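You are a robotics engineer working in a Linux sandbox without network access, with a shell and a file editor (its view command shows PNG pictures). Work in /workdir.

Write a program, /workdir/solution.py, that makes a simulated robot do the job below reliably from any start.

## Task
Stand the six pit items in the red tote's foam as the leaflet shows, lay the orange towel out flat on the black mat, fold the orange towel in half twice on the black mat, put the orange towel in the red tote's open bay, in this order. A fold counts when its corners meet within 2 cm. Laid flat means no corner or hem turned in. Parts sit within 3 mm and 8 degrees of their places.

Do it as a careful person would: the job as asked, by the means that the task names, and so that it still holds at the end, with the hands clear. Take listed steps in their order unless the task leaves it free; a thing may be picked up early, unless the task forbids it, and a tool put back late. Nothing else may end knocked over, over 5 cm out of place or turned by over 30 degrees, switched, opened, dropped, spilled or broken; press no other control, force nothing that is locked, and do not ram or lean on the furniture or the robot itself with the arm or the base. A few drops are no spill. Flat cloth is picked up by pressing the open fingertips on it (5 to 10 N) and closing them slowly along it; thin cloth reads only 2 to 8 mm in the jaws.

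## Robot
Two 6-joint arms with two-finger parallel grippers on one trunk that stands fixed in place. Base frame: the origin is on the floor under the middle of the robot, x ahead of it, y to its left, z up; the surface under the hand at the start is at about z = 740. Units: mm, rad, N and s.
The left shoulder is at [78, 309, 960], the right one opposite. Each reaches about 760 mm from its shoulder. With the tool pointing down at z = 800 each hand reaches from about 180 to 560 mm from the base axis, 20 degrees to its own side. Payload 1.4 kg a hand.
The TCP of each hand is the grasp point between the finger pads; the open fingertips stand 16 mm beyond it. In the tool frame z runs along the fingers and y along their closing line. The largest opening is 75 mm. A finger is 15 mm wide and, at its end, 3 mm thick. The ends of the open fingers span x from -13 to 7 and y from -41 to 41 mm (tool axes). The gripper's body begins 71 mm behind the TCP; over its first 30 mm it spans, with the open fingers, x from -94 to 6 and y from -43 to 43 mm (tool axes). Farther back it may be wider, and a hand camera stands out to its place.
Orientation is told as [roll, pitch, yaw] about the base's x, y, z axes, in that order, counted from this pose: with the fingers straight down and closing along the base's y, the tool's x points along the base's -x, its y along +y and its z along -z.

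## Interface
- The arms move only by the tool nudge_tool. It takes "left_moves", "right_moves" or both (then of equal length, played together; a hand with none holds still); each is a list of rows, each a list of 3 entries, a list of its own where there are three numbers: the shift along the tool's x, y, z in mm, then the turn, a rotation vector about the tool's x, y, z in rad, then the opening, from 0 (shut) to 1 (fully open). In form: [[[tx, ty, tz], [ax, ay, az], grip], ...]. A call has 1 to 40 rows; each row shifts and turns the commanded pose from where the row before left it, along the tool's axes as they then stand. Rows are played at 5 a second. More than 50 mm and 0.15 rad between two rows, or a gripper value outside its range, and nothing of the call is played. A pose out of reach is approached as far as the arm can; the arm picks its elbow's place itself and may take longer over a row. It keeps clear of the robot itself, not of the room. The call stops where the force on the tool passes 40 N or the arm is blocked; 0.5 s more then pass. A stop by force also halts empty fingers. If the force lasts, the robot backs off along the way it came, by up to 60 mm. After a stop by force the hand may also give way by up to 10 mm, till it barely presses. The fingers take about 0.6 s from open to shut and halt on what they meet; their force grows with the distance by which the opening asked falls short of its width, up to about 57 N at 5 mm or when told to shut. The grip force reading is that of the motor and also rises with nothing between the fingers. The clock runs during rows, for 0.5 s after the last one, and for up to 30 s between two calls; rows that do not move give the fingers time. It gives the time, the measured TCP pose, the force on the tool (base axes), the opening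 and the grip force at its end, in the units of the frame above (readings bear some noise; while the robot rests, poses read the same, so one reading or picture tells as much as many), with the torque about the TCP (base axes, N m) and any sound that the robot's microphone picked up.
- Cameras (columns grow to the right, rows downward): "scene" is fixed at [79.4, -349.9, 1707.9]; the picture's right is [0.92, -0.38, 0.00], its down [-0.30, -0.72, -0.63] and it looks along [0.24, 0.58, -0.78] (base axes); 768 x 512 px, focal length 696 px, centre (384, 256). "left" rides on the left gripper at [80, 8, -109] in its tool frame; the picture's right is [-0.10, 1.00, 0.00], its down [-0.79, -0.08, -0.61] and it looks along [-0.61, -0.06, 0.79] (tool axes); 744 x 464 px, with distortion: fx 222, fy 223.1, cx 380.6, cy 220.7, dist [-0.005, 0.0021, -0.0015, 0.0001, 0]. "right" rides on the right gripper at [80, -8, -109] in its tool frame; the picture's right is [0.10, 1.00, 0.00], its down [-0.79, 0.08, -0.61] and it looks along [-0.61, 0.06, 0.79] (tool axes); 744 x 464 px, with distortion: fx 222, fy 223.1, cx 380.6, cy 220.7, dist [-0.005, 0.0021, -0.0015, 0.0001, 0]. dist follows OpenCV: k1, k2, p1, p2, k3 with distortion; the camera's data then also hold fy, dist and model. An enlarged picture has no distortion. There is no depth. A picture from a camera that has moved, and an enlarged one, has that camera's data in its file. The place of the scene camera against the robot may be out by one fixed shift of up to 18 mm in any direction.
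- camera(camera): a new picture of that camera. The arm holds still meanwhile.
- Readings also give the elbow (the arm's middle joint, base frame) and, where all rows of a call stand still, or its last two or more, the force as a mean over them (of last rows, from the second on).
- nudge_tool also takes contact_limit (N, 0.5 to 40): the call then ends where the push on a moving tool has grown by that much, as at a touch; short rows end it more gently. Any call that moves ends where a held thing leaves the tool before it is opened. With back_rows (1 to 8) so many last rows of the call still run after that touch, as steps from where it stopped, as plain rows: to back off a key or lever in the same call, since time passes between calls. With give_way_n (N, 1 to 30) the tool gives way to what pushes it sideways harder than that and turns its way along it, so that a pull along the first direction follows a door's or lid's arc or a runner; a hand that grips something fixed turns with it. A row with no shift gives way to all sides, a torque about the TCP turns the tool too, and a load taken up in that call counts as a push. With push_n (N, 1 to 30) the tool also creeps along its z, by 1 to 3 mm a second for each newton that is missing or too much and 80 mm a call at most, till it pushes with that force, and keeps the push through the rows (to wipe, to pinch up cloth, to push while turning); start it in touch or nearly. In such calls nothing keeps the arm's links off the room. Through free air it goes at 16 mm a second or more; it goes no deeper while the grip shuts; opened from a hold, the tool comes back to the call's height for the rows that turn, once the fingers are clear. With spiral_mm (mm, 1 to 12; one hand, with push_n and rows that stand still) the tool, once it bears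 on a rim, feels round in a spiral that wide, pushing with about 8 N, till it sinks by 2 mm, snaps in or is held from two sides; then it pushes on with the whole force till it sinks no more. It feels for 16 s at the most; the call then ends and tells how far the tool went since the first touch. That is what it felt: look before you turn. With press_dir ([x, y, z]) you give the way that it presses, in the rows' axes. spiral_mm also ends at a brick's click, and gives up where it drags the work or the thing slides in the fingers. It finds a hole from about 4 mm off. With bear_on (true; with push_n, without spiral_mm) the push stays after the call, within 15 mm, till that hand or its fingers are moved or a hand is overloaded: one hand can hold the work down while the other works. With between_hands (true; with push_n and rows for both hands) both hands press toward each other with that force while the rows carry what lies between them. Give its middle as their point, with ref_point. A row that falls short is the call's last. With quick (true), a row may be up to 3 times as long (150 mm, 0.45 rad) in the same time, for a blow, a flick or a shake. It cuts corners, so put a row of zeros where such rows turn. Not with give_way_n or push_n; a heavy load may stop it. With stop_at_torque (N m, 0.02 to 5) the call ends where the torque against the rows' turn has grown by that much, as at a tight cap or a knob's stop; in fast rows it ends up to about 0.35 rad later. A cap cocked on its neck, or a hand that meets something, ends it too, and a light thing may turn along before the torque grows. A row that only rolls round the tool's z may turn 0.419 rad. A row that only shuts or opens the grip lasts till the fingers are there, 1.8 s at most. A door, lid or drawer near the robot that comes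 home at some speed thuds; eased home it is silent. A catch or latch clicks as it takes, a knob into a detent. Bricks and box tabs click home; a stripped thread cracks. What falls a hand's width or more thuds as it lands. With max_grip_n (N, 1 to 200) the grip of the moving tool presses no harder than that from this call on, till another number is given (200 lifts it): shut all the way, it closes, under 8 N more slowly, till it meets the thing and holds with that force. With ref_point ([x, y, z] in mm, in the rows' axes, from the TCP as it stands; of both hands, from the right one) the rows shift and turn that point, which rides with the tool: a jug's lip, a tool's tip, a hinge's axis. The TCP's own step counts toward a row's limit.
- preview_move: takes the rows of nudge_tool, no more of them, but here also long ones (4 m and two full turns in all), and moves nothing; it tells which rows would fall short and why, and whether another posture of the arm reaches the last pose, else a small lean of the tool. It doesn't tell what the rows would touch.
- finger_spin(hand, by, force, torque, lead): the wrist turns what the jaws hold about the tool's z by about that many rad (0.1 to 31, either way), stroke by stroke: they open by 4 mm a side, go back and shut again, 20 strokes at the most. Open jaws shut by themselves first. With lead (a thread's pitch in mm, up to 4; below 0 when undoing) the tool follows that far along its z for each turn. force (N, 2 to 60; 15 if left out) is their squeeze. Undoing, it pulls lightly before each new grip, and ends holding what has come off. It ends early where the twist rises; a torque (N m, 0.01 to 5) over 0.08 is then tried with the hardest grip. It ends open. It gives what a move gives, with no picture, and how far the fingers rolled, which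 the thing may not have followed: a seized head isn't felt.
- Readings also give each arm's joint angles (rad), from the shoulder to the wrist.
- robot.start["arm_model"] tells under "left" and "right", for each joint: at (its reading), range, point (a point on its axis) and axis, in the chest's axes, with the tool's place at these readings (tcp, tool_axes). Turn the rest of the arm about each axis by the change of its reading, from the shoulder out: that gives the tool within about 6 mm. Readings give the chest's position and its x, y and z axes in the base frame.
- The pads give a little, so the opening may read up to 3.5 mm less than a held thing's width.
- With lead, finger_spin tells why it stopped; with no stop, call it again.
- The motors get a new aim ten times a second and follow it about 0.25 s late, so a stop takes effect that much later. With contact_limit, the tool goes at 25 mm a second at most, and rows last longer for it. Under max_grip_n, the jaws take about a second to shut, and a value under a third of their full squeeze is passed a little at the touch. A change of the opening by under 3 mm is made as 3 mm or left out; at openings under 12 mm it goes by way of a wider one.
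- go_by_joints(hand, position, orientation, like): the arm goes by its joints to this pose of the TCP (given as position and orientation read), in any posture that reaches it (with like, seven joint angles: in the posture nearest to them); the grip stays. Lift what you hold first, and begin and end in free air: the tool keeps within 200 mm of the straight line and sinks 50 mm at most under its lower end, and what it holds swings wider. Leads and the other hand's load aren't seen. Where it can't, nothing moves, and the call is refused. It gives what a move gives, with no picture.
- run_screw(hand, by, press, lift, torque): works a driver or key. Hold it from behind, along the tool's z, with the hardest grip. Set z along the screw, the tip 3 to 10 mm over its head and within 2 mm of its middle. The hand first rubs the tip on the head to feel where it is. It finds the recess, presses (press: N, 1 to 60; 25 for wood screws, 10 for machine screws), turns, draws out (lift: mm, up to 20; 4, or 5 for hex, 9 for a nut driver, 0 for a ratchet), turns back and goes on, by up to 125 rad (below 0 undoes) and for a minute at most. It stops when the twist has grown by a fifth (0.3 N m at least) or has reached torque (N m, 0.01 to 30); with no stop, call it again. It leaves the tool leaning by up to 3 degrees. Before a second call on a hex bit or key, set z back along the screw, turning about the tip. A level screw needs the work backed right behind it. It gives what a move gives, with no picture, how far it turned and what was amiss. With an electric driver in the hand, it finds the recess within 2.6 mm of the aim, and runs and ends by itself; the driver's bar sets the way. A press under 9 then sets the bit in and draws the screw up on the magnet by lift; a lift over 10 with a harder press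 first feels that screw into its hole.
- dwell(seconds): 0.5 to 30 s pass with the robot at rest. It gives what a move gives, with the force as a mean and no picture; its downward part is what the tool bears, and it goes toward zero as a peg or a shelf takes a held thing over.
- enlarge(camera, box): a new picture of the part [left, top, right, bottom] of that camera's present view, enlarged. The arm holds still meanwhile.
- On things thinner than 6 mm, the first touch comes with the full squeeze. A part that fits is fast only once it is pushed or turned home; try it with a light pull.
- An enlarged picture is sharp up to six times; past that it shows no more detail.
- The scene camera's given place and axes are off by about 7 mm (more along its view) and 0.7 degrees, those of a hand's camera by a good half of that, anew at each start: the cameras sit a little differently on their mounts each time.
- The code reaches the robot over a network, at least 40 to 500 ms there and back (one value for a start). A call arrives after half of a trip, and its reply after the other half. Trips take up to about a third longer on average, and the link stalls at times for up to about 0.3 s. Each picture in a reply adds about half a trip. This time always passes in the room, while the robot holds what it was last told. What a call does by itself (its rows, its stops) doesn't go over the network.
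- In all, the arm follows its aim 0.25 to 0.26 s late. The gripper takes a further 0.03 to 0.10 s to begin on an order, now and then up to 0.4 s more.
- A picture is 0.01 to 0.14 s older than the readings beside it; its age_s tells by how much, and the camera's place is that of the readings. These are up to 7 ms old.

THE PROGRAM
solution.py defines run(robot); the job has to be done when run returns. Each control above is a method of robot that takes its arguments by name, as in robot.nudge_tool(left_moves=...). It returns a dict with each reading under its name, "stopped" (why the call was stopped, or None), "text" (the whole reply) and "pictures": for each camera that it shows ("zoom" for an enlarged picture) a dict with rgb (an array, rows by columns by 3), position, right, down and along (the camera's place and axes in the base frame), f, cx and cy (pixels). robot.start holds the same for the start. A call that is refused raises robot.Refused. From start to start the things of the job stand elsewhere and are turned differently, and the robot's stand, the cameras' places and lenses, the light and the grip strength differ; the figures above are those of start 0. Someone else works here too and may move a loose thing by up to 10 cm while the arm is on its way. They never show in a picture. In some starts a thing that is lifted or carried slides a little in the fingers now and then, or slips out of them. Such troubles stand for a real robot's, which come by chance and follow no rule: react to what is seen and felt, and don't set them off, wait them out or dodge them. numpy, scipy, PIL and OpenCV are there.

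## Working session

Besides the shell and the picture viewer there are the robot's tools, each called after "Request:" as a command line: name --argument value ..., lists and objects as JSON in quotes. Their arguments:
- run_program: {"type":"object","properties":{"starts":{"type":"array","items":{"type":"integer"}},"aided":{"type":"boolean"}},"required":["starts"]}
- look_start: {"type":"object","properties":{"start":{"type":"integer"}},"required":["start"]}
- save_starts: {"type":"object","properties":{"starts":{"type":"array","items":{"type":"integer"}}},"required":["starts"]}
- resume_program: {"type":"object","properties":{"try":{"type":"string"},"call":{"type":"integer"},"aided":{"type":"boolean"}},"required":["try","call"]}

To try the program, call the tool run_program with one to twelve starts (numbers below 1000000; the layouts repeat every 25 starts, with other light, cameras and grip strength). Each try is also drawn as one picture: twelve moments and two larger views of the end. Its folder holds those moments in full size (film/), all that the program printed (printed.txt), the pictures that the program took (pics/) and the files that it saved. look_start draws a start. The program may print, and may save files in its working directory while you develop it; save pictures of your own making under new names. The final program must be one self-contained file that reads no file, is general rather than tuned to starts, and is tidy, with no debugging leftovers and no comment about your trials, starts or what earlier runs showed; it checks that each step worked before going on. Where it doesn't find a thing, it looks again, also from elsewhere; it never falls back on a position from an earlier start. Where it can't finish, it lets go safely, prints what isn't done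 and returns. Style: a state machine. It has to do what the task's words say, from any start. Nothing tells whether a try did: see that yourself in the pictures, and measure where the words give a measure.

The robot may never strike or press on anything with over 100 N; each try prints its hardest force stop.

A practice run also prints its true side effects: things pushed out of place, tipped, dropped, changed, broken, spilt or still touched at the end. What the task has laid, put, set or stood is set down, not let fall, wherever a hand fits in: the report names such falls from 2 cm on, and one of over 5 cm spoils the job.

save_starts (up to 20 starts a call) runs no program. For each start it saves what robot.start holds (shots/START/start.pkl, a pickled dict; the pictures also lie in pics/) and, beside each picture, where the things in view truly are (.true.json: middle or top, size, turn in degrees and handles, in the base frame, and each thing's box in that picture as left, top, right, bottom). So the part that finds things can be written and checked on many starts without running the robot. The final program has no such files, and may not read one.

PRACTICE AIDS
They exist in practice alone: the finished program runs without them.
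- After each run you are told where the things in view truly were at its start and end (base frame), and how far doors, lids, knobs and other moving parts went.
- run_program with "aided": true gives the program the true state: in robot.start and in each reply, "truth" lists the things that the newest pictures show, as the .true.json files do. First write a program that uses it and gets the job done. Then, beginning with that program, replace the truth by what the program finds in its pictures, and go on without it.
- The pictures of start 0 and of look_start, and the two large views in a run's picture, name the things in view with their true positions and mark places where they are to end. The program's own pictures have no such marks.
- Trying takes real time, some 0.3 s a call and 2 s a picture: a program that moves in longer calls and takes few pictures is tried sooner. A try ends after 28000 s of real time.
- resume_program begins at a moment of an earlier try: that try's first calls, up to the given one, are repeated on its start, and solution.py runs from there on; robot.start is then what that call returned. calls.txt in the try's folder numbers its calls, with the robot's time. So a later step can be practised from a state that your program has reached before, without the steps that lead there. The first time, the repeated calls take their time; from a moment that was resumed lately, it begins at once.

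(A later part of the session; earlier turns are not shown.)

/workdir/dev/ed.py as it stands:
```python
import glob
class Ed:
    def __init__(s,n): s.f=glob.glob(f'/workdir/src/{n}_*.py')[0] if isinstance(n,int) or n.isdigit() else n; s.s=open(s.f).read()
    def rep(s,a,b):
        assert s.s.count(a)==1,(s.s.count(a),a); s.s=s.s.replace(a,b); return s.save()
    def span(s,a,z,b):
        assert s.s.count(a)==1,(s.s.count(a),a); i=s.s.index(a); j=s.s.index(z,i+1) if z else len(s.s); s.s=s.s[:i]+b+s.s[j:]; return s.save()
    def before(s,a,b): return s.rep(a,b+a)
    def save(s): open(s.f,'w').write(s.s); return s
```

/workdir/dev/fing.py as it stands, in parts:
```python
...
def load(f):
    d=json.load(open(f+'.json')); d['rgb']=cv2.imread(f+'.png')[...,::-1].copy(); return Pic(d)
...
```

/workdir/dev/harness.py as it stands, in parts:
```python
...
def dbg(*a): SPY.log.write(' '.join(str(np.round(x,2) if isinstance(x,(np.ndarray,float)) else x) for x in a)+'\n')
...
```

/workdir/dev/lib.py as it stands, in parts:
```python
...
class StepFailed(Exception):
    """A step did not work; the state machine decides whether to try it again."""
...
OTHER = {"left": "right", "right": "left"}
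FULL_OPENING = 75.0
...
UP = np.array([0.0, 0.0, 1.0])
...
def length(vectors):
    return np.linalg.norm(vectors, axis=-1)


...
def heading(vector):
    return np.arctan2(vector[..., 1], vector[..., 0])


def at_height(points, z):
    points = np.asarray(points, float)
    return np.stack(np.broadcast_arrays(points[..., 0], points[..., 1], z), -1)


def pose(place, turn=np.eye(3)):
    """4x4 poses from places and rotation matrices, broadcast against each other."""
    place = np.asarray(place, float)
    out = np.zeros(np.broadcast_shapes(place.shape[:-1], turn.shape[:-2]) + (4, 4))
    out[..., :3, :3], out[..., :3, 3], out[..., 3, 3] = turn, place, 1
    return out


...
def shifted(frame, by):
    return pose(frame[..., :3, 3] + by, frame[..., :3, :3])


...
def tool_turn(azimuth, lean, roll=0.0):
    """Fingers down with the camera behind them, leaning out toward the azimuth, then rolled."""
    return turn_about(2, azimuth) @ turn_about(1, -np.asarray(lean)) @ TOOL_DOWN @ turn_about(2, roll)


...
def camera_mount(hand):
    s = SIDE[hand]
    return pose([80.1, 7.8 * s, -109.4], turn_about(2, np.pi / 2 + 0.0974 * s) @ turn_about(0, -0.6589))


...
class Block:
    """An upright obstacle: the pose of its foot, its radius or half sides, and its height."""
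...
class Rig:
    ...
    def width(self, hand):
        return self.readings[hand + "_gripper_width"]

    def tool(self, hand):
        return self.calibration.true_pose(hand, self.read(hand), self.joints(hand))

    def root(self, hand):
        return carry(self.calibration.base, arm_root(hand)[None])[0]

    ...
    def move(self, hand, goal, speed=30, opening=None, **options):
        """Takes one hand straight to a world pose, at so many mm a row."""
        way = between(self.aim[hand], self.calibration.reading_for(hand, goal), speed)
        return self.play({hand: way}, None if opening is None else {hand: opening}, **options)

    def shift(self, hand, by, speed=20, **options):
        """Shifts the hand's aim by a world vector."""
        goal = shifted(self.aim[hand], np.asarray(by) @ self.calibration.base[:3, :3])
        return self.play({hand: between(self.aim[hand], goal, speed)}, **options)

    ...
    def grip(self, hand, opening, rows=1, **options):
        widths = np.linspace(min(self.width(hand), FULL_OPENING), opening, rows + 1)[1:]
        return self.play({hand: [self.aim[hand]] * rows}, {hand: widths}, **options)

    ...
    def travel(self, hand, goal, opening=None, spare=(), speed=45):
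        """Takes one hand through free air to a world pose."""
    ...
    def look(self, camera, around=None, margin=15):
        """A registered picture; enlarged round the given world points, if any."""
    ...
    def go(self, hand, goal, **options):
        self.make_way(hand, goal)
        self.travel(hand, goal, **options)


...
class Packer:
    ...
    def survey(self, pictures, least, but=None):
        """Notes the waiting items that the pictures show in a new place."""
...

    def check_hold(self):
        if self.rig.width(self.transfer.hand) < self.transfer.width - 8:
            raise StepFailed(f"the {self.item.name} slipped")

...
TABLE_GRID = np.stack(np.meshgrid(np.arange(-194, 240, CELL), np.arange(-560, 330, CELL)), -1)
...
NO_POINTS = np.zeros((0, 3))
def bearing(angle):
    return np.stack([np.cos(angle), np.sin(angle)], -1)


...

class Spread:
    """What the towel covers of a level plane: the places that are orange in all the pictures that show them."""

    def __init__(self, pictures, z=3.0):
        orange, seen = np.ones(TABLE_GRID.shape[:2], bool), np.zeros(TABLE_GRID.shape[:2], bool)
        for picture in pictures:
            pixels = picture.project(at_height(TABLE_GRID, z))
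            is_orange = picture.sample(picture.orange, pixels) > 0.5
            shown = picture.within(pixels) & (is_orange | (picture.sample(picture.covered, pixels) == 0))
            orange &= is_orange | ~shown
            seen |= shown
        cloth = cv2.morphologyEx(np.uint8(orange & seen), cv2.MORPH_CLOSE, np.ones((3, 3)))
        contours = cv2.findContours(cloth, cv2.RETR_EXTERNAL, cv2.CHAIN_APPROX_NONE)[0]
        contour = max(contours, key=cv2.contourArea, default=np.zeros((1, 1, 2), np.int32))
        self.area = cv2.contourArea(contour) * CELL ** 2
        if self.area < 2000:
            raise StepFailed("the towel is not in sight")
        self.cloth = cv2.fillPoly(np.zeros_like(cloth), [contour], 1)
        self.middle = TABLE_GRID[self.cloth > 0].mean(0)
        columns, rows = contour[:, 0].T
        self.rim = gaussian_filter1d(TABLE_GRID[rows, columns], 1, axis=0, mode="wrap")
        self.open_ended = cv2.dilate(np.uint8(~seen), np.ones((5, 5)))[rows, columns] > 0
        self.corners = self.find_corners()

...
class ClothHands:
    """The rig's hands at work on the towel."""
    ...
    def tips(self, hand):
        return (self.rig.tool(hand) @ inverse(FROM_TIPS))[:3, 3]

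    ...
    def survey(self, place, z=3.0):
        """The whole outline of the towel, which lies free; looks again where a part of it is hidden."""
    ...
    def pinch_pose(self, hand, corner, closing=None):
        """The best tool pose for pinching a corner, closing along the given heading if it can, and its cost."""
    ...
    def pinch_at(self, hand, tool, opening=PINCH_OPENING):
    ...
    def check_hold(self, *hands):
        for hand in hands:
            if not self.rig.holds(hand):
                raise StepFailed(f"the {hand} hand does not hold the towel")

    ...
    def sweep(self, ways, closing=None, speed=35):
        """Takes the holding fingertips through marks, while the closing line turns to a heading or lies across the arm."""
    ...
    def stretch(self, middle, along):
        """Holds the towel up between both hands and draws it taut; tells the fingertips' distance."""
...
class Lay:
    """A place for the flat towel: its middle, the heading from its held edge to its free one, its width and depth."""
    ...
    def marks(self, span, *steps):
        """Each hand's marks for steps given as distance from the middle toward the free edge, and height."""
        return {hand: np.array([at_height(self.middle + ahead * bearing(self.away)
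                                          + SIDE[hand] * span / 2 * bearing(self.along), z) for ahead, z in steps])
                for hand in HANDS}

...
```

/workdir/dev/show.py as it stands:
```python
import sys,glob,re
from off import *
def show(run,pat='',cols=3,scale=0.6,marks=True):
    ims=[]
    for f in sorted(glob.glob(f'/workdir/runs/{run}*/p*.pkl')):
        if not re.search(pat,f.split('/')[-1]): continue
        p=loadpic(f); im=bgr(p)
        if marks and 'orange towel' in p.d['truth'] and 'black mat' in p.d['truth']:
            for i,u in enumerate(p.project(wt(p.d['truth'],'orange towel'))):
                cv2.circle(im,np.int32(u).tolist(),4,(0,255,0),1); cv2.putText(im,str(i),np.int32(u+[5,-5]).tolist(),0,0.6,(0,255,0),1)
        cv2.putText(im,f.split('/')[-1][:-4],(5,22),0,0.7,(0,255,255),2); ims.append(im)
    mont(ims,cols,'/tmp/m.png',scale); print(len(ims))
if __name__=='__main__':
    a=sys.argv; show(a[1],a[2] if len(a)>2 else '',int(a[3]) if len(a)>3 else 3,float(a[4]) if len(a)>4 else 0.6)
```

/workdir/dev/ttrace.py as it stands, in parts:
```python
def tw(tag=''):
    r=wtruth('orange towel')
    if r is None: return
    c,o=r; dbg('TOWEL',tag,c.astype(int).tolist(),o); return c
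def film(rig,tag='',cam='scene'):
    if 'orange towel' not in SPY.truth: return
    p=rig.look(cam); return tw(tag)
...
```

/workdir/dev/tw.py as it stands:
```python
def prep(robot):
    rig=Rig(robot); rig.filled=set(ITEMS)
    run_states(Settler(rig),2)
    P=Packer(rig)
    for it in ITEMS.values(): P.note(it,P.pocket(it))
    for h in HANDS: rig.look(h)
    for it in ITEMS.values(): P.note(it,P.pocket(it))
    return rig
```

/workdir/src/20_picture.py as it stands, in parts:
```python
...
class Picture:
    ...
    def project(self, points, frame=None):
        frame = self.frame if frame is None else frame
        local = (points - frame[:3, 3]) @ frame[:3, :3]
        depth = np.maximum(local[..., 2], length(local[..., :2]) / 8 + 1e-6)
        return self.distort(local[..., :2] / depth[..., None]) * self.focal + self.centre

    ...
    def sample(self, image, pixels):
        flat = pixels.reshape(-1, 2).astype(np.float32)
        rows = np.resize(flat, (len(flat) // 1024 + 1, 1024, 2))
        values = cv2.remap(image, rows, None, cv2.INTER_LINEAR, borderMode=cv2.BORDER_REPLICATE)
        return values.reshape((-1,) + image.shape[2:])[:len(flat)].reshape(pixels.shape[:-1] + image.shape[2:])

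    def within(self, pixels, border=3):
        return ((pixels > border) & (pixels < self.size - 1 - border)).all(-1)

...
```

Request:
resume_program --try "013_start4" --call 179 --aided true

```text
start 4: the program ran to its end; ended at 456 s after 104 calls; force stops 0; side effects: none; picture: runs/022_start4/film.png
truly, at the start (base frame, mm): yellow oil bottle middle [398.0, 262.0, 781.0], turned 93.0 degrees; blue cleaner bottle middle [275.0, 307.0, 778.0], turned -126.0 degrees; clear wheel tube middle [500.0, 234.0, 766.0], turned -123.0 degrees; green battery tin middle [432.0, 339.0, 759.0], turned 46.0 degrees; purple step gauge middle [295.0, 365.0, 756.0], turned 3.0 degrees; pink grease pot middle [347.0, 231.0, 759.0], turned -23.0 degrees; orange towel middle [374.0, 511.0, 767.0], its own corners [[292.0, 547.0, 745.0], [392.0, 441.0, 745.0], [311.0, 493.0, 765.0], [467.0, 610.0, 750.0]], 22% lying open; black mat top [385.0, 410.0, 742.0], turned -90.0 degrees; red tote's open bay top [422.0, 20.0, 744.0], turned -90.0 degrees; red tote middle [375.0, 20.0, 754.0], turned -90.0 degrees; black motor box middle [290.0, -220.0, 758.0], turned 7.0 degrees; shipping label middle [458.0, -255.0, 815.0], turned -90.0 degrees; yellow wheel box middle [298.0, -295.0, 755.0], turned -4.0 degrees; label feeder middle [496.0, -255.0, 777.0], turned -90.0 degrees; pit kit leaflet middle [677.0, 166.0, 873.0], turned -87.0 degrees
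truly, at the end (base frame, mm): yellow oil bottle middle [260.0, 113.0, 793.0], turned 77.0 degrees; blue cleaner bottle middle [260.0, 62.0, 790.0], turned -174.0 degrees; clear wheel tube middle [261.0, 8.0, 778.0], turned -167.0 degrees; green battery tin middle [261.0, -58.0, 771.0], turned -90.0 degrees; purple step gauge middle [303.0, 55.0, 768.0], turned -90.0 degrees; pink grease pot middle [303.0, -39.0, 771.0], turned -114.0 degrees; orange towel middle [342.0, 627.0, 768.0], its own corners [[270.0, 552.0, 768.0], [344.0, 575.0, 746.0], [379.0, 561.0, 745.0], [403.0, 609.0, 794.0]], 19% lying open; black mat top [385.0, 410.0, 742.0], turned -90.0 degrees; red tote's open bay top [428.0, 22.0, 744.0], turned -90.0 degrees; white shell box middle [345.0, -380.0, 774.0], turned 0.0 degrees; yellow wheel box middle [298.0, -295.0, 755.0], turned -4.0 degrees; brown carton left bottom flap middle [295.0, -525.0, 748.0], turned to 0.0 degrees (shut 90.0, open 0.0); black motor box middle [290.0, -220.0, 758.0], turned 7.0 degrees; brown carton front bottom flap middle [291.0, -560.0, 742.0], turned to 0.0 degrees (shut 90.0, open 0.0); brown carton left wall middle [380.0, -525.0, 748.0], turned to 2.0 degrees (shut 90.0, open 0.0); shipping label middle [458.0, -255.0, 815.0], turned -90.0 degrees
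truly, parts that move: brown carton left bottom flap turns from 90 (shut) to 0 (open) degrees: 0 at the start, 0 to 0 on the way, 0 at the end; brown carton front bottom flap turns from 90 (shut) to 0 (open) degrees: 0 at the start, 0 to 0 on the way, 0 at the end; brown carton left wall turns from 90 (shut) to 0 (open) degrees: 2 at the start, 2 to 2 on the way, 2 at the end; brown carton left top flap turns from 90 (shut) to 0 (open) degrees: 0 at the start, 0 to 0 on the way, 0 at the end
Setback: the left hand does not reach the towel's corner.
real 559 s
```

```bash
cd /workdir/dev; cat > T <<'E'
#!/bin/bash
for f in /workdir/runs/$1*/log.txt; do echo "== $f"; grep -v "^ *\[\|fix \|^ *[~^]*$" $f | sed 's/, /,/g;s/\. */ /g;s/  */ /g' | awk '$0!=p{print} {p=$0}' | cut -c1-${2:-170}; done
E
sed -i "s|s/\\\\. \*/ /g|s/\\\\.\\\\([] ]\\\\)/\\\\1/g|" T; chmod +x T; ./T 021; ./T 022
```

```text
== /workdir/runs/021_start2/log.txt
STATE begin call 0 real 0
STATE look_at_fingers call 3 real 11
STATE begin call 7 real 26
STATE take_up call 7 real 27
 SPREAD area 0.26 open 0 (27,-20 a89 b7) (-74,150 a46 b13) (12,200 a120 b6) (61,232 a94 b7) (115,216 a130 b1) (148,105 a121 b3)
TOWEL [[-62,150,3],[42,38,3],[-39,90,27],[116,207,4]] 0.22
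 SPREAD area 0.18 open 112
TOWEL [[-62,150,3],[42,38,3],[-39,90,27],[116,207,4]] 0.22
Setback: a corner of the towel is not where it should be.
Lay(middle=array([0,0]),away=0.0,width=400.0,depth=280.0) left [[ -40 -150 478.26]
TOWEL end [[-62,150,3],[42,38,3],[-39,90,27],[116,207,4]] 0.22
== /workdir/runs/022_start4/log.txt
STATE begin call 0 real 0
STATE look_at_fingers call 3 real 9
STATE begin call 7 real 17
STATE take_up call 7 real 18
 SPREAD area 0.24 open 0 (-98,143 a108 b4) (-92,180 a120 b5) (-39,204 a121 b4) (27,230 a94 b7) (85,216 a108 b3) (102,131 a118 b7) (-9,-23 a82 b8)
TOWEL [[-93,137,3],[7,31,3],[-74,83,23],[82,200,8]] 0.22
 SPREAD area 0.10 open 62 (26,225 a93 b5) (91,213 a82 b8)
TOWEL [[-93,137,3],[7,31,3],[-74,83,23],[82,200,8]] 0.22
 PINCH left [ 51 186] closing 130.0 lean 12.0 width 7.1 tips [ 46 186 15]
STATE trail call 17 real 49
 swept l [ -70 -150 503] [ -77 -146 509] lean 55 w6.0
 swept l [-70 190 138] [-69 188 147] lean 30 w4.6
 SPREAD area 0.39 open 227 (-153,-6 a124 b1) (-154,28 a73 b1) (-134,329 a93 b1)
TOWEL [[-33,100,10],[-63,-105,12],[-55,128,3],[-48,199,164]] 0.37
 swept l [-70 190 40] [-66 194 51] lean 2 w4.4
TOWEL before release [[-33,99,10],[-63,-105,12],[-55,128,3],[-42,211,55]] 0.38
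STATE take_up call 25 real 108
 SPREAD area 0.41 open 0 (-102,264 a91 b3) (-47,250 a126 b1) (-0,196 a132 b0) (-60,-109 a90 b3)
TOWEL [[-33,99,10],[-63,-105,12],[-55,128,3],[-40,247,1]] 0.42
 SPREAD area 0.41 open 26 (-147,162 a98 b5) (-99,260 a78 b11) (-63,271 a61 b20) (-59,-108 a90 b3)
TOWEL [[-33,99,10],[-63,-105,12],[-55,128,3],[-40,247,1]] 0.42
 PINCH left [-68 -70] closing 100.0 lean -0.0 width 4.3 tips [-73 -70 37]
STATE trail call 35 real 143
 swept l [ -70 -150 503] [ -71 -144 504] lean 54 w4.2
 swept l [-70 190 138] [-67 185 140] lean 30 w4.2
 SPREAD area 0.29 open 196 (-95,-93 a108 b7) (-142,13 a103 b7) (-73,329 a97 b3)
TOWEL [[-140,-41,27],[-56,184,124],[37,200,5],[-40,-34,3]] 0.27
 swept l [-70 190 40] [-64 191 46] lean 1 w4.2
TOWEL before release [[-140,-41,26],[-57,183,39],[36,199,4],[-40,-34,3]] 0.29
STATE take_up call 43 real 205
 SPREAD area 0.30 open 0 (-112,-96 a103 b6) (-139,-43 a105 b2) (-92,271 a97 b6) (-32,266 a115 b2) (42,206 a84 b5) (-56,-82 a125 b1)
TOWEL [[-140,-41,26],[-95,255,11],[36,199,4],[-40,-34,3]] 0.3
 SPREAD area 0.25 open 166 (-108,-94 a102 b5) (-136,-39 a110 b2) (-111,115 a121 b4) (-89,282 a82 b10) (-26,267 a119 b1) (-56,-83 a130 b2)
TOWEL [[-140,-41,26],[-95,255,11],[36,199,4],[-40,-34,3]] 0.3
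 PINCH left [-111 -59] closing 120.0 lean -0.0 width 6.8 tips [-114 -63 43]
STATE trail call 53 real 270
 swept l [ -70 -150 503] [ -70 -150 501] lean 54 w6.1
 swept l [-70 190 138] [-68 186 146] lean 30 w6.0
 SPREAD area 0.26 open 178 (-86,329 a102 b2)
TOWEL [[-77,180,130],[-58,172,3],[-38,-18,3],[-28,135,39]] 0.23
 swept l [-70 190 40] [-66 191 48] lean 1 w6.0
TOWEL before release [[-77,180,42],[-58,172,3],[-39,-17,3],[-33,139,39]] 0.27
STATE take_up call 61 real 332
 SPREAD area 0.30 open 0 (-0,329 a99 b4) (41,135 a122 b3) (-38,-22 a87 b6)
TOWEL [[-89,186,38],[-58,172,3],[-39,-17,3],[-33,139,39]] 0.27
 SPREAD area 0.25 open 116 (-65,329 a122 b2) (-21,329 a112 b3) (38,123 a127 b3)
TOWEL [[-89,186,38],[-58,172,3],[-39,-17,3],[-33,139,39]] 0.27
 PINCH left [ 13 130] closing 110.0 lean -0.0 width 3.8 tips [ 6 131 21]
STATE trail call 71 real 383
 swept l [ -70 -150 503] [ -76 -150 509] lean 55 w3.4
 swept l [-70 190 138] [-71 187 146] lean 30 w3.4
 SPREAD area 0.30 open 199 (-148,53 a103 b8) (-122,329 a94 b2)
TOWEL [[-100,20,4],[-33,18,3],[-89,220,7],[-17,54,30]] 0.23
 swept l [-70 190 40] [-68 191 47] lean 2 w3.4
TOWEL before release [[-100,20,3],[-32,18,3],[-84,224,5],[-17,55,32]] 0.29
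STATE take_up call 79 real 434
 SPREAD area 0.31 open 0 (-139,47 a113 b1) (-153,177 a128 b5) (-56,276 a121 b3) (4,271 a95 b4) (-34,-17 a103 b4)
TOWEL [[-100,20,3],[-32,18,3],[-84,224,3],[-17,55,32]] 0.31
 SPREAD area 0.27 open 184 (-141,50 a102 b1) (-154,178 a121 b6) (-51,282 a114 b1) (-28,-22 a102 b5)
TOWEL [[-100,20,3],[-32,18,3],[-84,224,3],[-17,55,32]] 0.31
 PINCH left [-108 47] closing 120.0 lean -0.0 width 11.4 tips [-112 48 46]
STATE trail call 90 real 479
 swept l [ -70 -150 503] [ -72 -145 505] lean 54 w10.4
 swept l [-70 190 138] [-70 185 142] lean 30 w8.9
 SPREAD area 0.06 open 151 (-86,329 a72 b3)
TOWEL [[-113,168,74],[-34,155,52],[-8,150,4],[-4,180,167]] 0.15
 swept l [-70 190 40] [-67 193 48] lean 1 w8.9
TOWEL before release [[-115,144,29],[-42,165,5],[-6,151,3],[8,201,51]] 0.19
STATE take_up call 98 real 546
 SPREAD area 0.21 open 0 (-96,131 a78 b11) (-119,150 a80 b8) (-138,244 a105 b8) (-47,329 a46 b9) (70,229 a91 b5) (33,140 a94 b6)
TOWEL [[-115,142,26],[-41,165,4],[-6,151,3],[18,199,52]] 0.19
 SPREAD area 0.18 open 110 (50,329 a126 b3)
TOWEL [[-115,142,26],[-41,165,4],[-6,151,3],[18,199,52]] 0.19
Setback: the left hand does not reach the towel's corner.
Lay(middle=array([0,0]),away=0.0,width=400.0,depth=280.0) left [[ -70 -150 478.26]
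TOWEL end [[-115,142,26],[-41,165,4],[-6,151,3],[18,199,52]] 0.19
```

```bash
cd /workdir/dev; ls ../runs/022_start4/*.pkl | xargs -n1 basename | tr '\n' ' '; python3 show.py 022 'p0(09|11|22|24|27|29|40|42|45|58|60|63)' 4 0.55
```

```text
p003_left.pkl p003_right.pkl p003_scene.pkl p004_left.pkl p005_right.pkl p006_left.pkl p007_right.pkl p009_left.pkl p011_left.pkl p022_right.pkl p024_scene.pkl p028_left.pkl p030_left.pkl p040_right.pkl p042_scene.pkl p046_left.pkl p048_left.pkl p058_right.pkl p060_scene.pkl p064_left.pkl p066_left.pkl p076_right.pkl p078_scene.pkl p082_left.pkl p084_left.pkl p095_right.pkl p097_scene.pkl p101_left.pkl p103_left.pkl p104_scene.pkl 8
```

View /tmp/m.png

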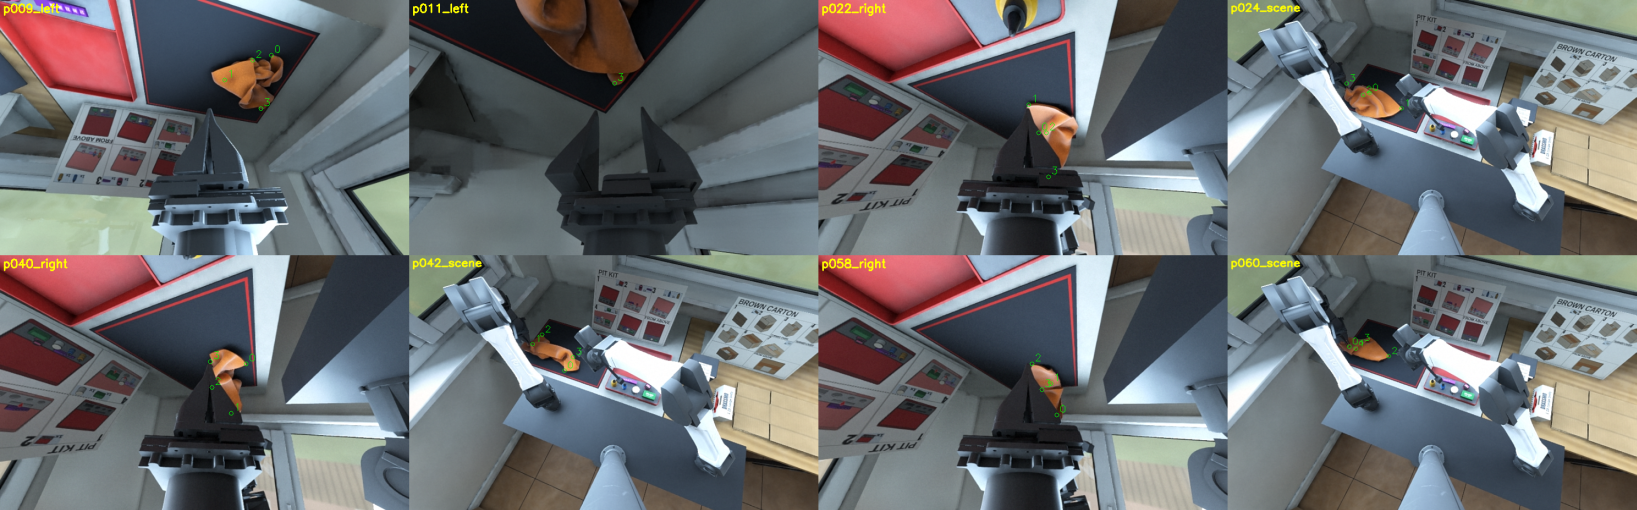

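```bash
cd /workdir/dev; cat > e_.py <<'E'
from ed import Ed
e=Ed(45)
e.span('class Spread:','        contours = cv2','''def carve(pictures, points):
    """Which points are orange in all the pictures that show them, and how many pictures show each."""
    orange, views = np.ones(points.shape[:-1], bool), np.zeros(points.shape[:-1], int)
    for picture in pictures:
        pixels = picture.project(points)
        is_orange = picture.sample(picture.orange, pixels) > 0.5
        shown = picture.within(pixels) & (is_orange | (picture.sample(picture.covered, pixels) == 0))
        orange &= is_orange | ~shown
        views += shown
    return orange & (views > 0), views


class Spread:
    """What the towel covers of a level plane."""

    def __init__(self, pictures, z=3.0):
        orange, views = carve(pictures, at_height(TABLE_GRID, z))
        cloth = cv2.morphologyEx(np.uint8(orange), cv2.MORPH_CLOSE, np.ones((3, 3)))
''')
e.rep('np.uint8(~seen)','np.uint8(views == 0)')
e.before('    def check_hold(self','''    def side_view(self, hand, place, swing):
        """A level look at a place in the air, from beside the arm's own direction."""
        rig = self.rig
        azimuth = heading(place - rig.root(hand)) + swing
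        eye = place - at_height(270 * bearing(azimuth), 10.0)
        rig.travel(hand, pose(eye, tool_turn(azimuth, 1.35)) @ pose(-camera_mount(hand)[:3, 3]), opening=FULL_OPENING)
        return rig.look(hand)

    def hanging_hull(self, holder, pictures, radius):
        """The points under the holding hand that are orange in all of the pictures."""
        top = self.tips(holder)
        steps = np.arange(-radius, radius + 1, 4.0)
        points = np.stack(np.meshgrid(top[0] + steps, top[1] + steps, np.arange(50, 400, 4.0)), -1).reshape(-1, 3)
        points = points[length(points[:, :2] - top[:2]) <= radius]
        for picture in pictures:
            points = points[carve([picture], points)[0]]
            if len(points) < 100:
                raise StepFailed("the towel is not seen hanging from the hand")
        return points

''')
E
python3 e_.py; cat > e10.py <<'E'
def catch(rig,cloth,h,spot):
    o=OTHER[h]
    rig.blocks['towel']=Block(pose(at_height(spot,0.)),(90,),450)
    pics=[cloth.side_view(h,spot,s) for s in (-.45,.45)]; c=tw('hang'); film(rig)
    P=cloth.hanging_hull(o,pics,140); low=np.partition(P[:,2],8)[8]
    g=P[(P[:,2]>low+8)&(P[:,2]<low+22)].mean(0); dbg('HULL',len(P),'low',P[P[:,2]<=low].mean(0),'grasp',g,'true',c[c[:,2].argmin()])
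    az=heading(g-rig.root(h)); T=pose(g,tool_turn(az,1.57))@pose([8,0,8])
    rig.travel(h,T@pose([0,0,-100]),spare=('towel',)); rig.look(h); tw('pre')
    rig.move(h,T,speed=20); rig.look(h); tw('at'); dbg('tcp',rig.tool(h)[:3,3])
    rig.grip(h,0,max_grip_n=200); rig.look(h); tw('shut'); dbg('width',rig.width(h)); rig.load[h]=NO_POINTS; cloth.check_hold(h)
@harness
def run(robot):
    rig=prep(robot); cloth=ClothHands(rig)
    s=cloth.survey(np.zeros(2)); c=min(s.corners,key=lambda c:c.place[1])
    T,_=cloth.pinch_pose('left',c); rig.go('left',shifted(T,95*UP),opening=50); rig.look('left'); cloth.pinch_at('left',T)
    spot=np.array([-20,-80,140.])
    cloth.sweep({'left':[at_height(spot,540.)]}); cloth.side_view('right',spot,0); c=tw('first')
    cloth.sweep({'left':[at_height(spot,540.+140-c[:,2].min())]})
    catch(rig,cloth,'right',spot)
    cloth.stretch(np.array([-20,-20,330.]),np.pi/2)
    cloth.sweep({'left':[[-20,40,250]],'right':[[-20,-80,450]]}); rig.grip('left',60); rig.load['left']=None; rig.shift('left',[-100,60,0],speed=30)
    cloth.sweep({'right':[at_height(spot,600.)]})
    catch(rig,cloth,'left',spot)
    span=cloth.stretch(np.array([0,0,330.]),np.pi/2); rig.look('left'); rig.look('right')
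    d=Lay(np.zeros(2),0.,0,0)
    cloth.sweep(d.marks(span-15,(100,300)),np.pi/2); c=film(rig,'far'); h=300-np.sort(c[:,2])[:2].mean()
    cloth.sweep(d.marks(span-15,(90,h),(0,h-45),(-130,h-160)),np.pi/2,speed=20); film(rig,'drawn'); rig.look('left'); rig.look('right')
E
python3 build.py tw.py ttrace.py e10.py
```

```text
(no output)
```

Request:
resume_program --try "014_start2" --call 234 --aided true

```text
start 2: the program ran to its end; ended at 526 s after 40 calls; force stops 1, the hardest at 40 N; side effects: pit towel is still touched; picture: runs/023_start2/film.png
truly, at the start (base frame, mm): yellow oil bottle middle [331.0, 49.0, 781.0], turned -98.0 degrees; blue cleaner bottle middle [533.0, 77.0, 778.0], turned 140.0 degrees; clear wheel tube middle [435.0, 94.0, 766.0], turned -50.0 degrees; green battery tin middle [536.0, 157.0, 759.0], turned -40.0 degrees; purple step gauge middle [372.0, 60.0, 756.0], turned -88.0 degrees; pink grease pot middle [284.0, -58.0, 759.0], turned 54.0 degrees; orange towel middle [460.0, 268.0, 768.0], its own corners [[373.0, 310.0, 745.0], [477.0, 198.0, 745.0], [396.0, 250.0, 769.0], [551.0, 367.0, 746.0]], 22% lying open; black mat top [435.0, 160.0, 742.0], turned -90.0 degrees; red tote's open bay top [471.0, -230.0, 744.0], turned -90.0 degrees; red tote middle [425.0, -230.0, 754.0], turned -90.0 degrees
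truly, at the end (base frame, mm): yellow oil bottle middle [303.0, -137.0, 793.0], turned -127.0 degrees; blue cleaner bottle middle [303.0, -187.0, 790.0], turned 108.0 degrees; clear wheel tube middle [302.0, -241.0, 778.0], turned -66.0 degrees; green battery tin middle [303.0, -307.0, 771.0], turned 90.0 degrees; purple step gauge middle [345.0, -194.0, 768.0], turned -90.0 degrees; pink grease pot middle [344.0, -288.0, 771.0], turned 54.0 degrees; orange towel middle [420.0, 122.0, 1083.0], its own corners [[388.0, 59.0, 1079.0], [467.0, 156.0, 1081.0], [316.0, 200.0, 1013.0], [383.0, 34.0, 1103.0]], 18% lying open; black mat top [435.0, 160.0, 742.0], turned -90.0 degrees; red tote's open bay top [469.0, -229.0, 744.0], turned -90.0 degrees
truly, parts that move: second window handle turns from 0 (shut) to 90 (open) degrees: 0 at the start, 0 to 0 on the way, 0 at the end

    ~~~~~~~~~~~~~~~~^^^^^^^^^^^^^
  File "solution.py", line 984, in pass_through
    raise StepFailed(f"the {hand} arm fell short ({stopped})")
<run_path>.StepFailed: the left arm fell short (None)
real 182 s
```

```bash
cd /workdir/dev; ./T 023; python3 show.py 023 'p0(1[5-9]|[2-9])' 5 0.45
```

```text
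== /workdir/runs/023_start2/log.txt
STATE begin call 0 real 0
STATE look_at_fingers call 3 real 9
 SPREAD area 0.26 open 0 (27,-20 a89 b7) (-74,151 a46 b12) (10,199 a128 b5) (58,232 a90 b8) (115,216 a128 b2) (148,104 a120 b2)
TOWEL [[-62,150,3],[42,38,3],[-39,90,27],[116,207,4]] 0.22
 PINCH left [39 20] closing 70.0 lean -0.0 width 4.8 tips [40 17 2]
 swept l [-20 -80 540] [-22 -76 538] lean 64 w4.8
TOWEL first [[-18,-27,162],[26,-100,419],[-107,-73,469],[-6,-69,164]] 0.1
 swept l [-20 -80 518] [-17 -78 508] lean 64 w4.8
TOWEL hang [[-8,-31,130],[30,-102,387],[-102,-74,437],[0,-70,132]] 0.1
TOWEL [[-8,-31,130],[30,-103,387],[-102,-75,437],[0,-71,132]] 0.1
HULL 32658 low [ 6.16 -34.63 134 ] grasp [-13.32 -55.49 150.52] true [ -8 -31 130]
TOWEL pre [[-5,-31,131],[29,-105,387],[-102,-73,436],[-6,-85,132]] 0.1
TOWEL at [[30,-45,137],[31,-107,389],[-101,-72,435],[15,-73,135]] 0.1
tcp [ 3.6 -54.5 167.72]
TOWEL shut [[12,-40,135],[32,-106,389],[-102,-74,436],[1,-74,138]] 0.08
width 8.1
 swept l [-20 65 330] [-19 60 328] lean 42 w4.8 r [ -20 -105 330] [-21 -99 327] lean 36 w7.9
 swept l [-20 75 330] [-21 69 331] lean 25 w4.8 r [ -20 -115 330] [ -21 -105 319] lean 35 w7.9
 swept l [-20 85 330] [-19 79 331] lean 25 w4.8 r [ -20 -125 330] [ -22 -115 320] lean 35 w7.9
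 swept l [-20 95 330] [-18 87 331] lean 25 w4.8 r [ -20 -135 330] [ -23 -123 320] lean 35 w7.9
 swept l [-20 105 330] [-16 94 330] lean 25 w5.1 r [ -20 -145 330] [ -24 -131 329] lean 31 w7.9
 swept l [-20 85 330] [-18 81 330] lean 25 w4.8 r [ -20 -125 330] [ -19 -119 317] lean 35 w7.9
 SPAN 225.74
TOWEL stretched [[-49,-111,303],[38,-5,343],[-118,56,309],[-55,-137,327]] 0.2
Traceback (most recent call last):
 File "solution.py",line 2201,in run
 try: fn(SPY)
 File "solution.py",line 2269,in run
 cloth.sweep({'left':[[-20,40,250]],'right':[[-20,-80,450]]}); rig.grip('left',60); rig.load['left']=None; rig.shift('left',[-100,60,0],speed=30)
 File "solution.py",line 2228,in g
 r=f(self,*a,**k)
 File "solution.py",line 1930,in sweep
 rig.pass_through(aims,speed)
 File "solution.py",line 984,in pass_through
 raise StepFailed(f"the {hand} arm fell short ({stopped})")
<run_path>.StepFailed: the left arm fell short (None)
8
```

View /tmp/m.png

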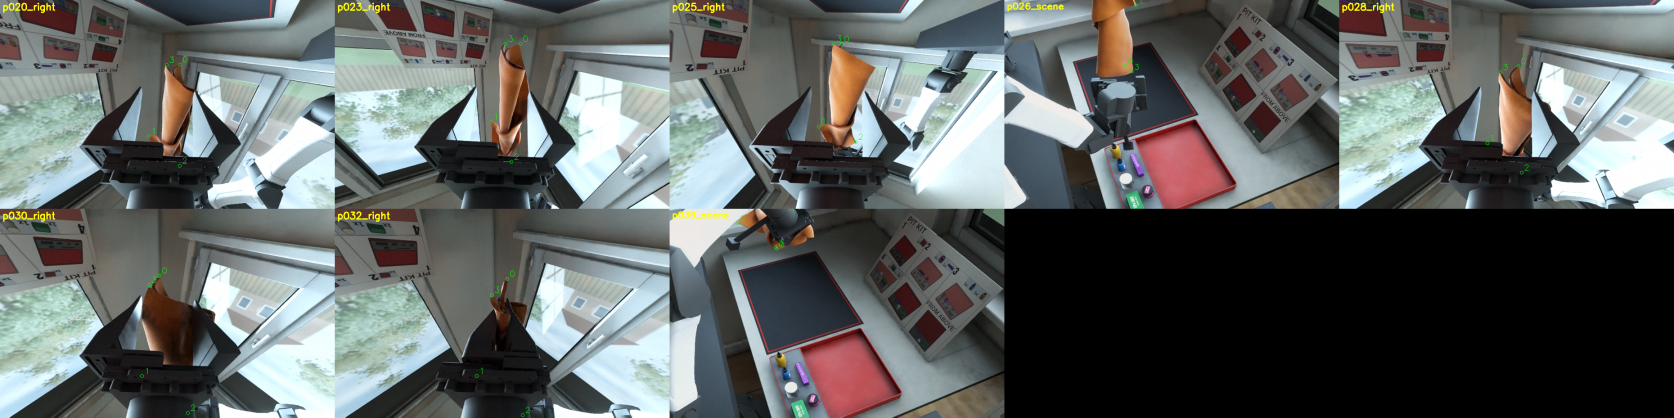

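```bash
cd /workdir/dev; grep "^ *\[\(1[2-8]\|3[2-9]\|40\)\]" ../runs/023*/log.txt | cut -c1-420
```

```text
  [12] camera camera=left t=None real=1.3  
  [13] nudge_tool lx2 p[480.4, 178.8, 797.7] F[-0.5, 0.4, 1.4] w50.2 g0.1  t=468.6 real=1.6  
  [14] nudge_tool lx3 p[477.9, 179.9, 782.6] F[-4.5, 0.0, 0.7] w50.2 g0.1  t=470.3 real=2.7  
  [15] nudge_tool lx6 p[477.0, 179.0, 757.8] F[-7.1, 3.0, 3.8] w50.2 g0.1 contact_limit=12 t=472.7 real=5.8  
  [16] nudge_tool lx11 p[480.0, 176.5, 757.1] F[1.0, -0.4, 10.3] w4.8 g52.1 push_n=8 press_dir=[0.0017943831251669182, 0.0013932144631144847, 0.9999974195680008] max_grip_n=200 t=477.7 real=13.7  
  [17] nudge_tool lx4 p[477.4, 176.6, 758.5] F[1.3, -0.2, -0.2] w4.8 g52.4  t=479.1 real=2.8 stopped in row 3 (left hand): the force on the tool passed its limit at 40 N (the readings are from after the stop); the commanded pose is now the measured one ['stops so far: 1, the hardest at 40 N', 'stopped in row 3 (left hand): the force on the tool passed its limit at 40 N (the readings are from after the stop); the comm
  [18] nudge_tool lx17 p[406.1, 88.6, 1288.7] F[-1.0, 1.6, -3.9] w4.8 g52.2  t=483.6 real=9.4  ['stops so far: 1, the hardest at 40 N']
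  [32] camera camera=right t=None real=2.5  
  [33] nudge_tool lx11 p[410.1, 220.9, 1081.8] F[2.3, -0.9, 2.1] w4.8 g51.8 rx11 p[413.1, 51.1, 1075.4] F[1.0, 0.5, 1.1] w7.9 g50.1  t=515.0 real=11.2  ['stops so far: 1, the hardest at 40 N']
  [34] nudge_tool lx4 p[412.3, 229.2, 1086.3] F[-3.3, -0.4, -2.5] w4.8 g51.1 rx4 p[413.2, 45.3, 1067.9] F[3.1, 3.2, 1.1] w7.9 g50.2  t=516.9 real=5.7  ['stops so far: 1, the hardest at 40 N']
  [35] nudge_tool lx2 p[414.1, 239.2, 1086.3] F[-0.9, -0.6, -1.0] w4.8 g52.1 rx2 p[411.7, 35.6, 1068.9] F[3.4, 3.4, 1.4] w7.9 g50.2  t=518.4 real=4.1  ['stops so far: 1, the hardest at 40 N']
  [36] nudge_tool lx2 p[415.1, 247.4, 1086.4] F[0.3, -1.7, 1.7] w4.8 g52.3 rx2 p[410.3, 27.3, 1069.5] F[5.1, 6.1, 3.7] w7.9 g50.1  t=520.0 real=4.1  ['stops so far: 1, the hardest at 40 N']
  [37] nudge_tool lx3 p[417.4, 254.6, 1085.9] F[2.9, -1.8, 1.1] w5.1 g52.1 rx3 p[410.2, 19.7, 1080.1] F[-3.4, -1.8, -3.0] w7.9 g50.8  t=521.6 real=4.8  ['stops so far: 1, the hardest at 40 N']
  [38] nudge_tool lx3 p[415.5, 240.9, 1085.8] F[0.6, 0.3, 0.1] w4.8 g51.7 rx3 p[414.3, 31.9, 1066.1] F[4.3, 2.8, 2.5] w7.9 g50.3  t=523.4 real=4.3  ['stops so far: 1, the hardest at 40 N']
  [39] camera camera=scene t=None real=2.5  
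  [40] nudge_tool lx8 p[416.8, 215.7, 1044.2] F[2.1, 0.4, 2.4] w4.8 g52.0 rx8 p[413.4, 47.3, 1101.7] F[4.4, 3.5, 1.1] w7.9 g51.0  t=526.1 real=6.6  ['right hand out of reach, approached as far as the arm can: row 3 (row 3: joint 4 at its end (1 is at the shoulder); short by 17.0 mm and 0.105 rad)', 'stops so far: 1, the hardest at 40 N']
```

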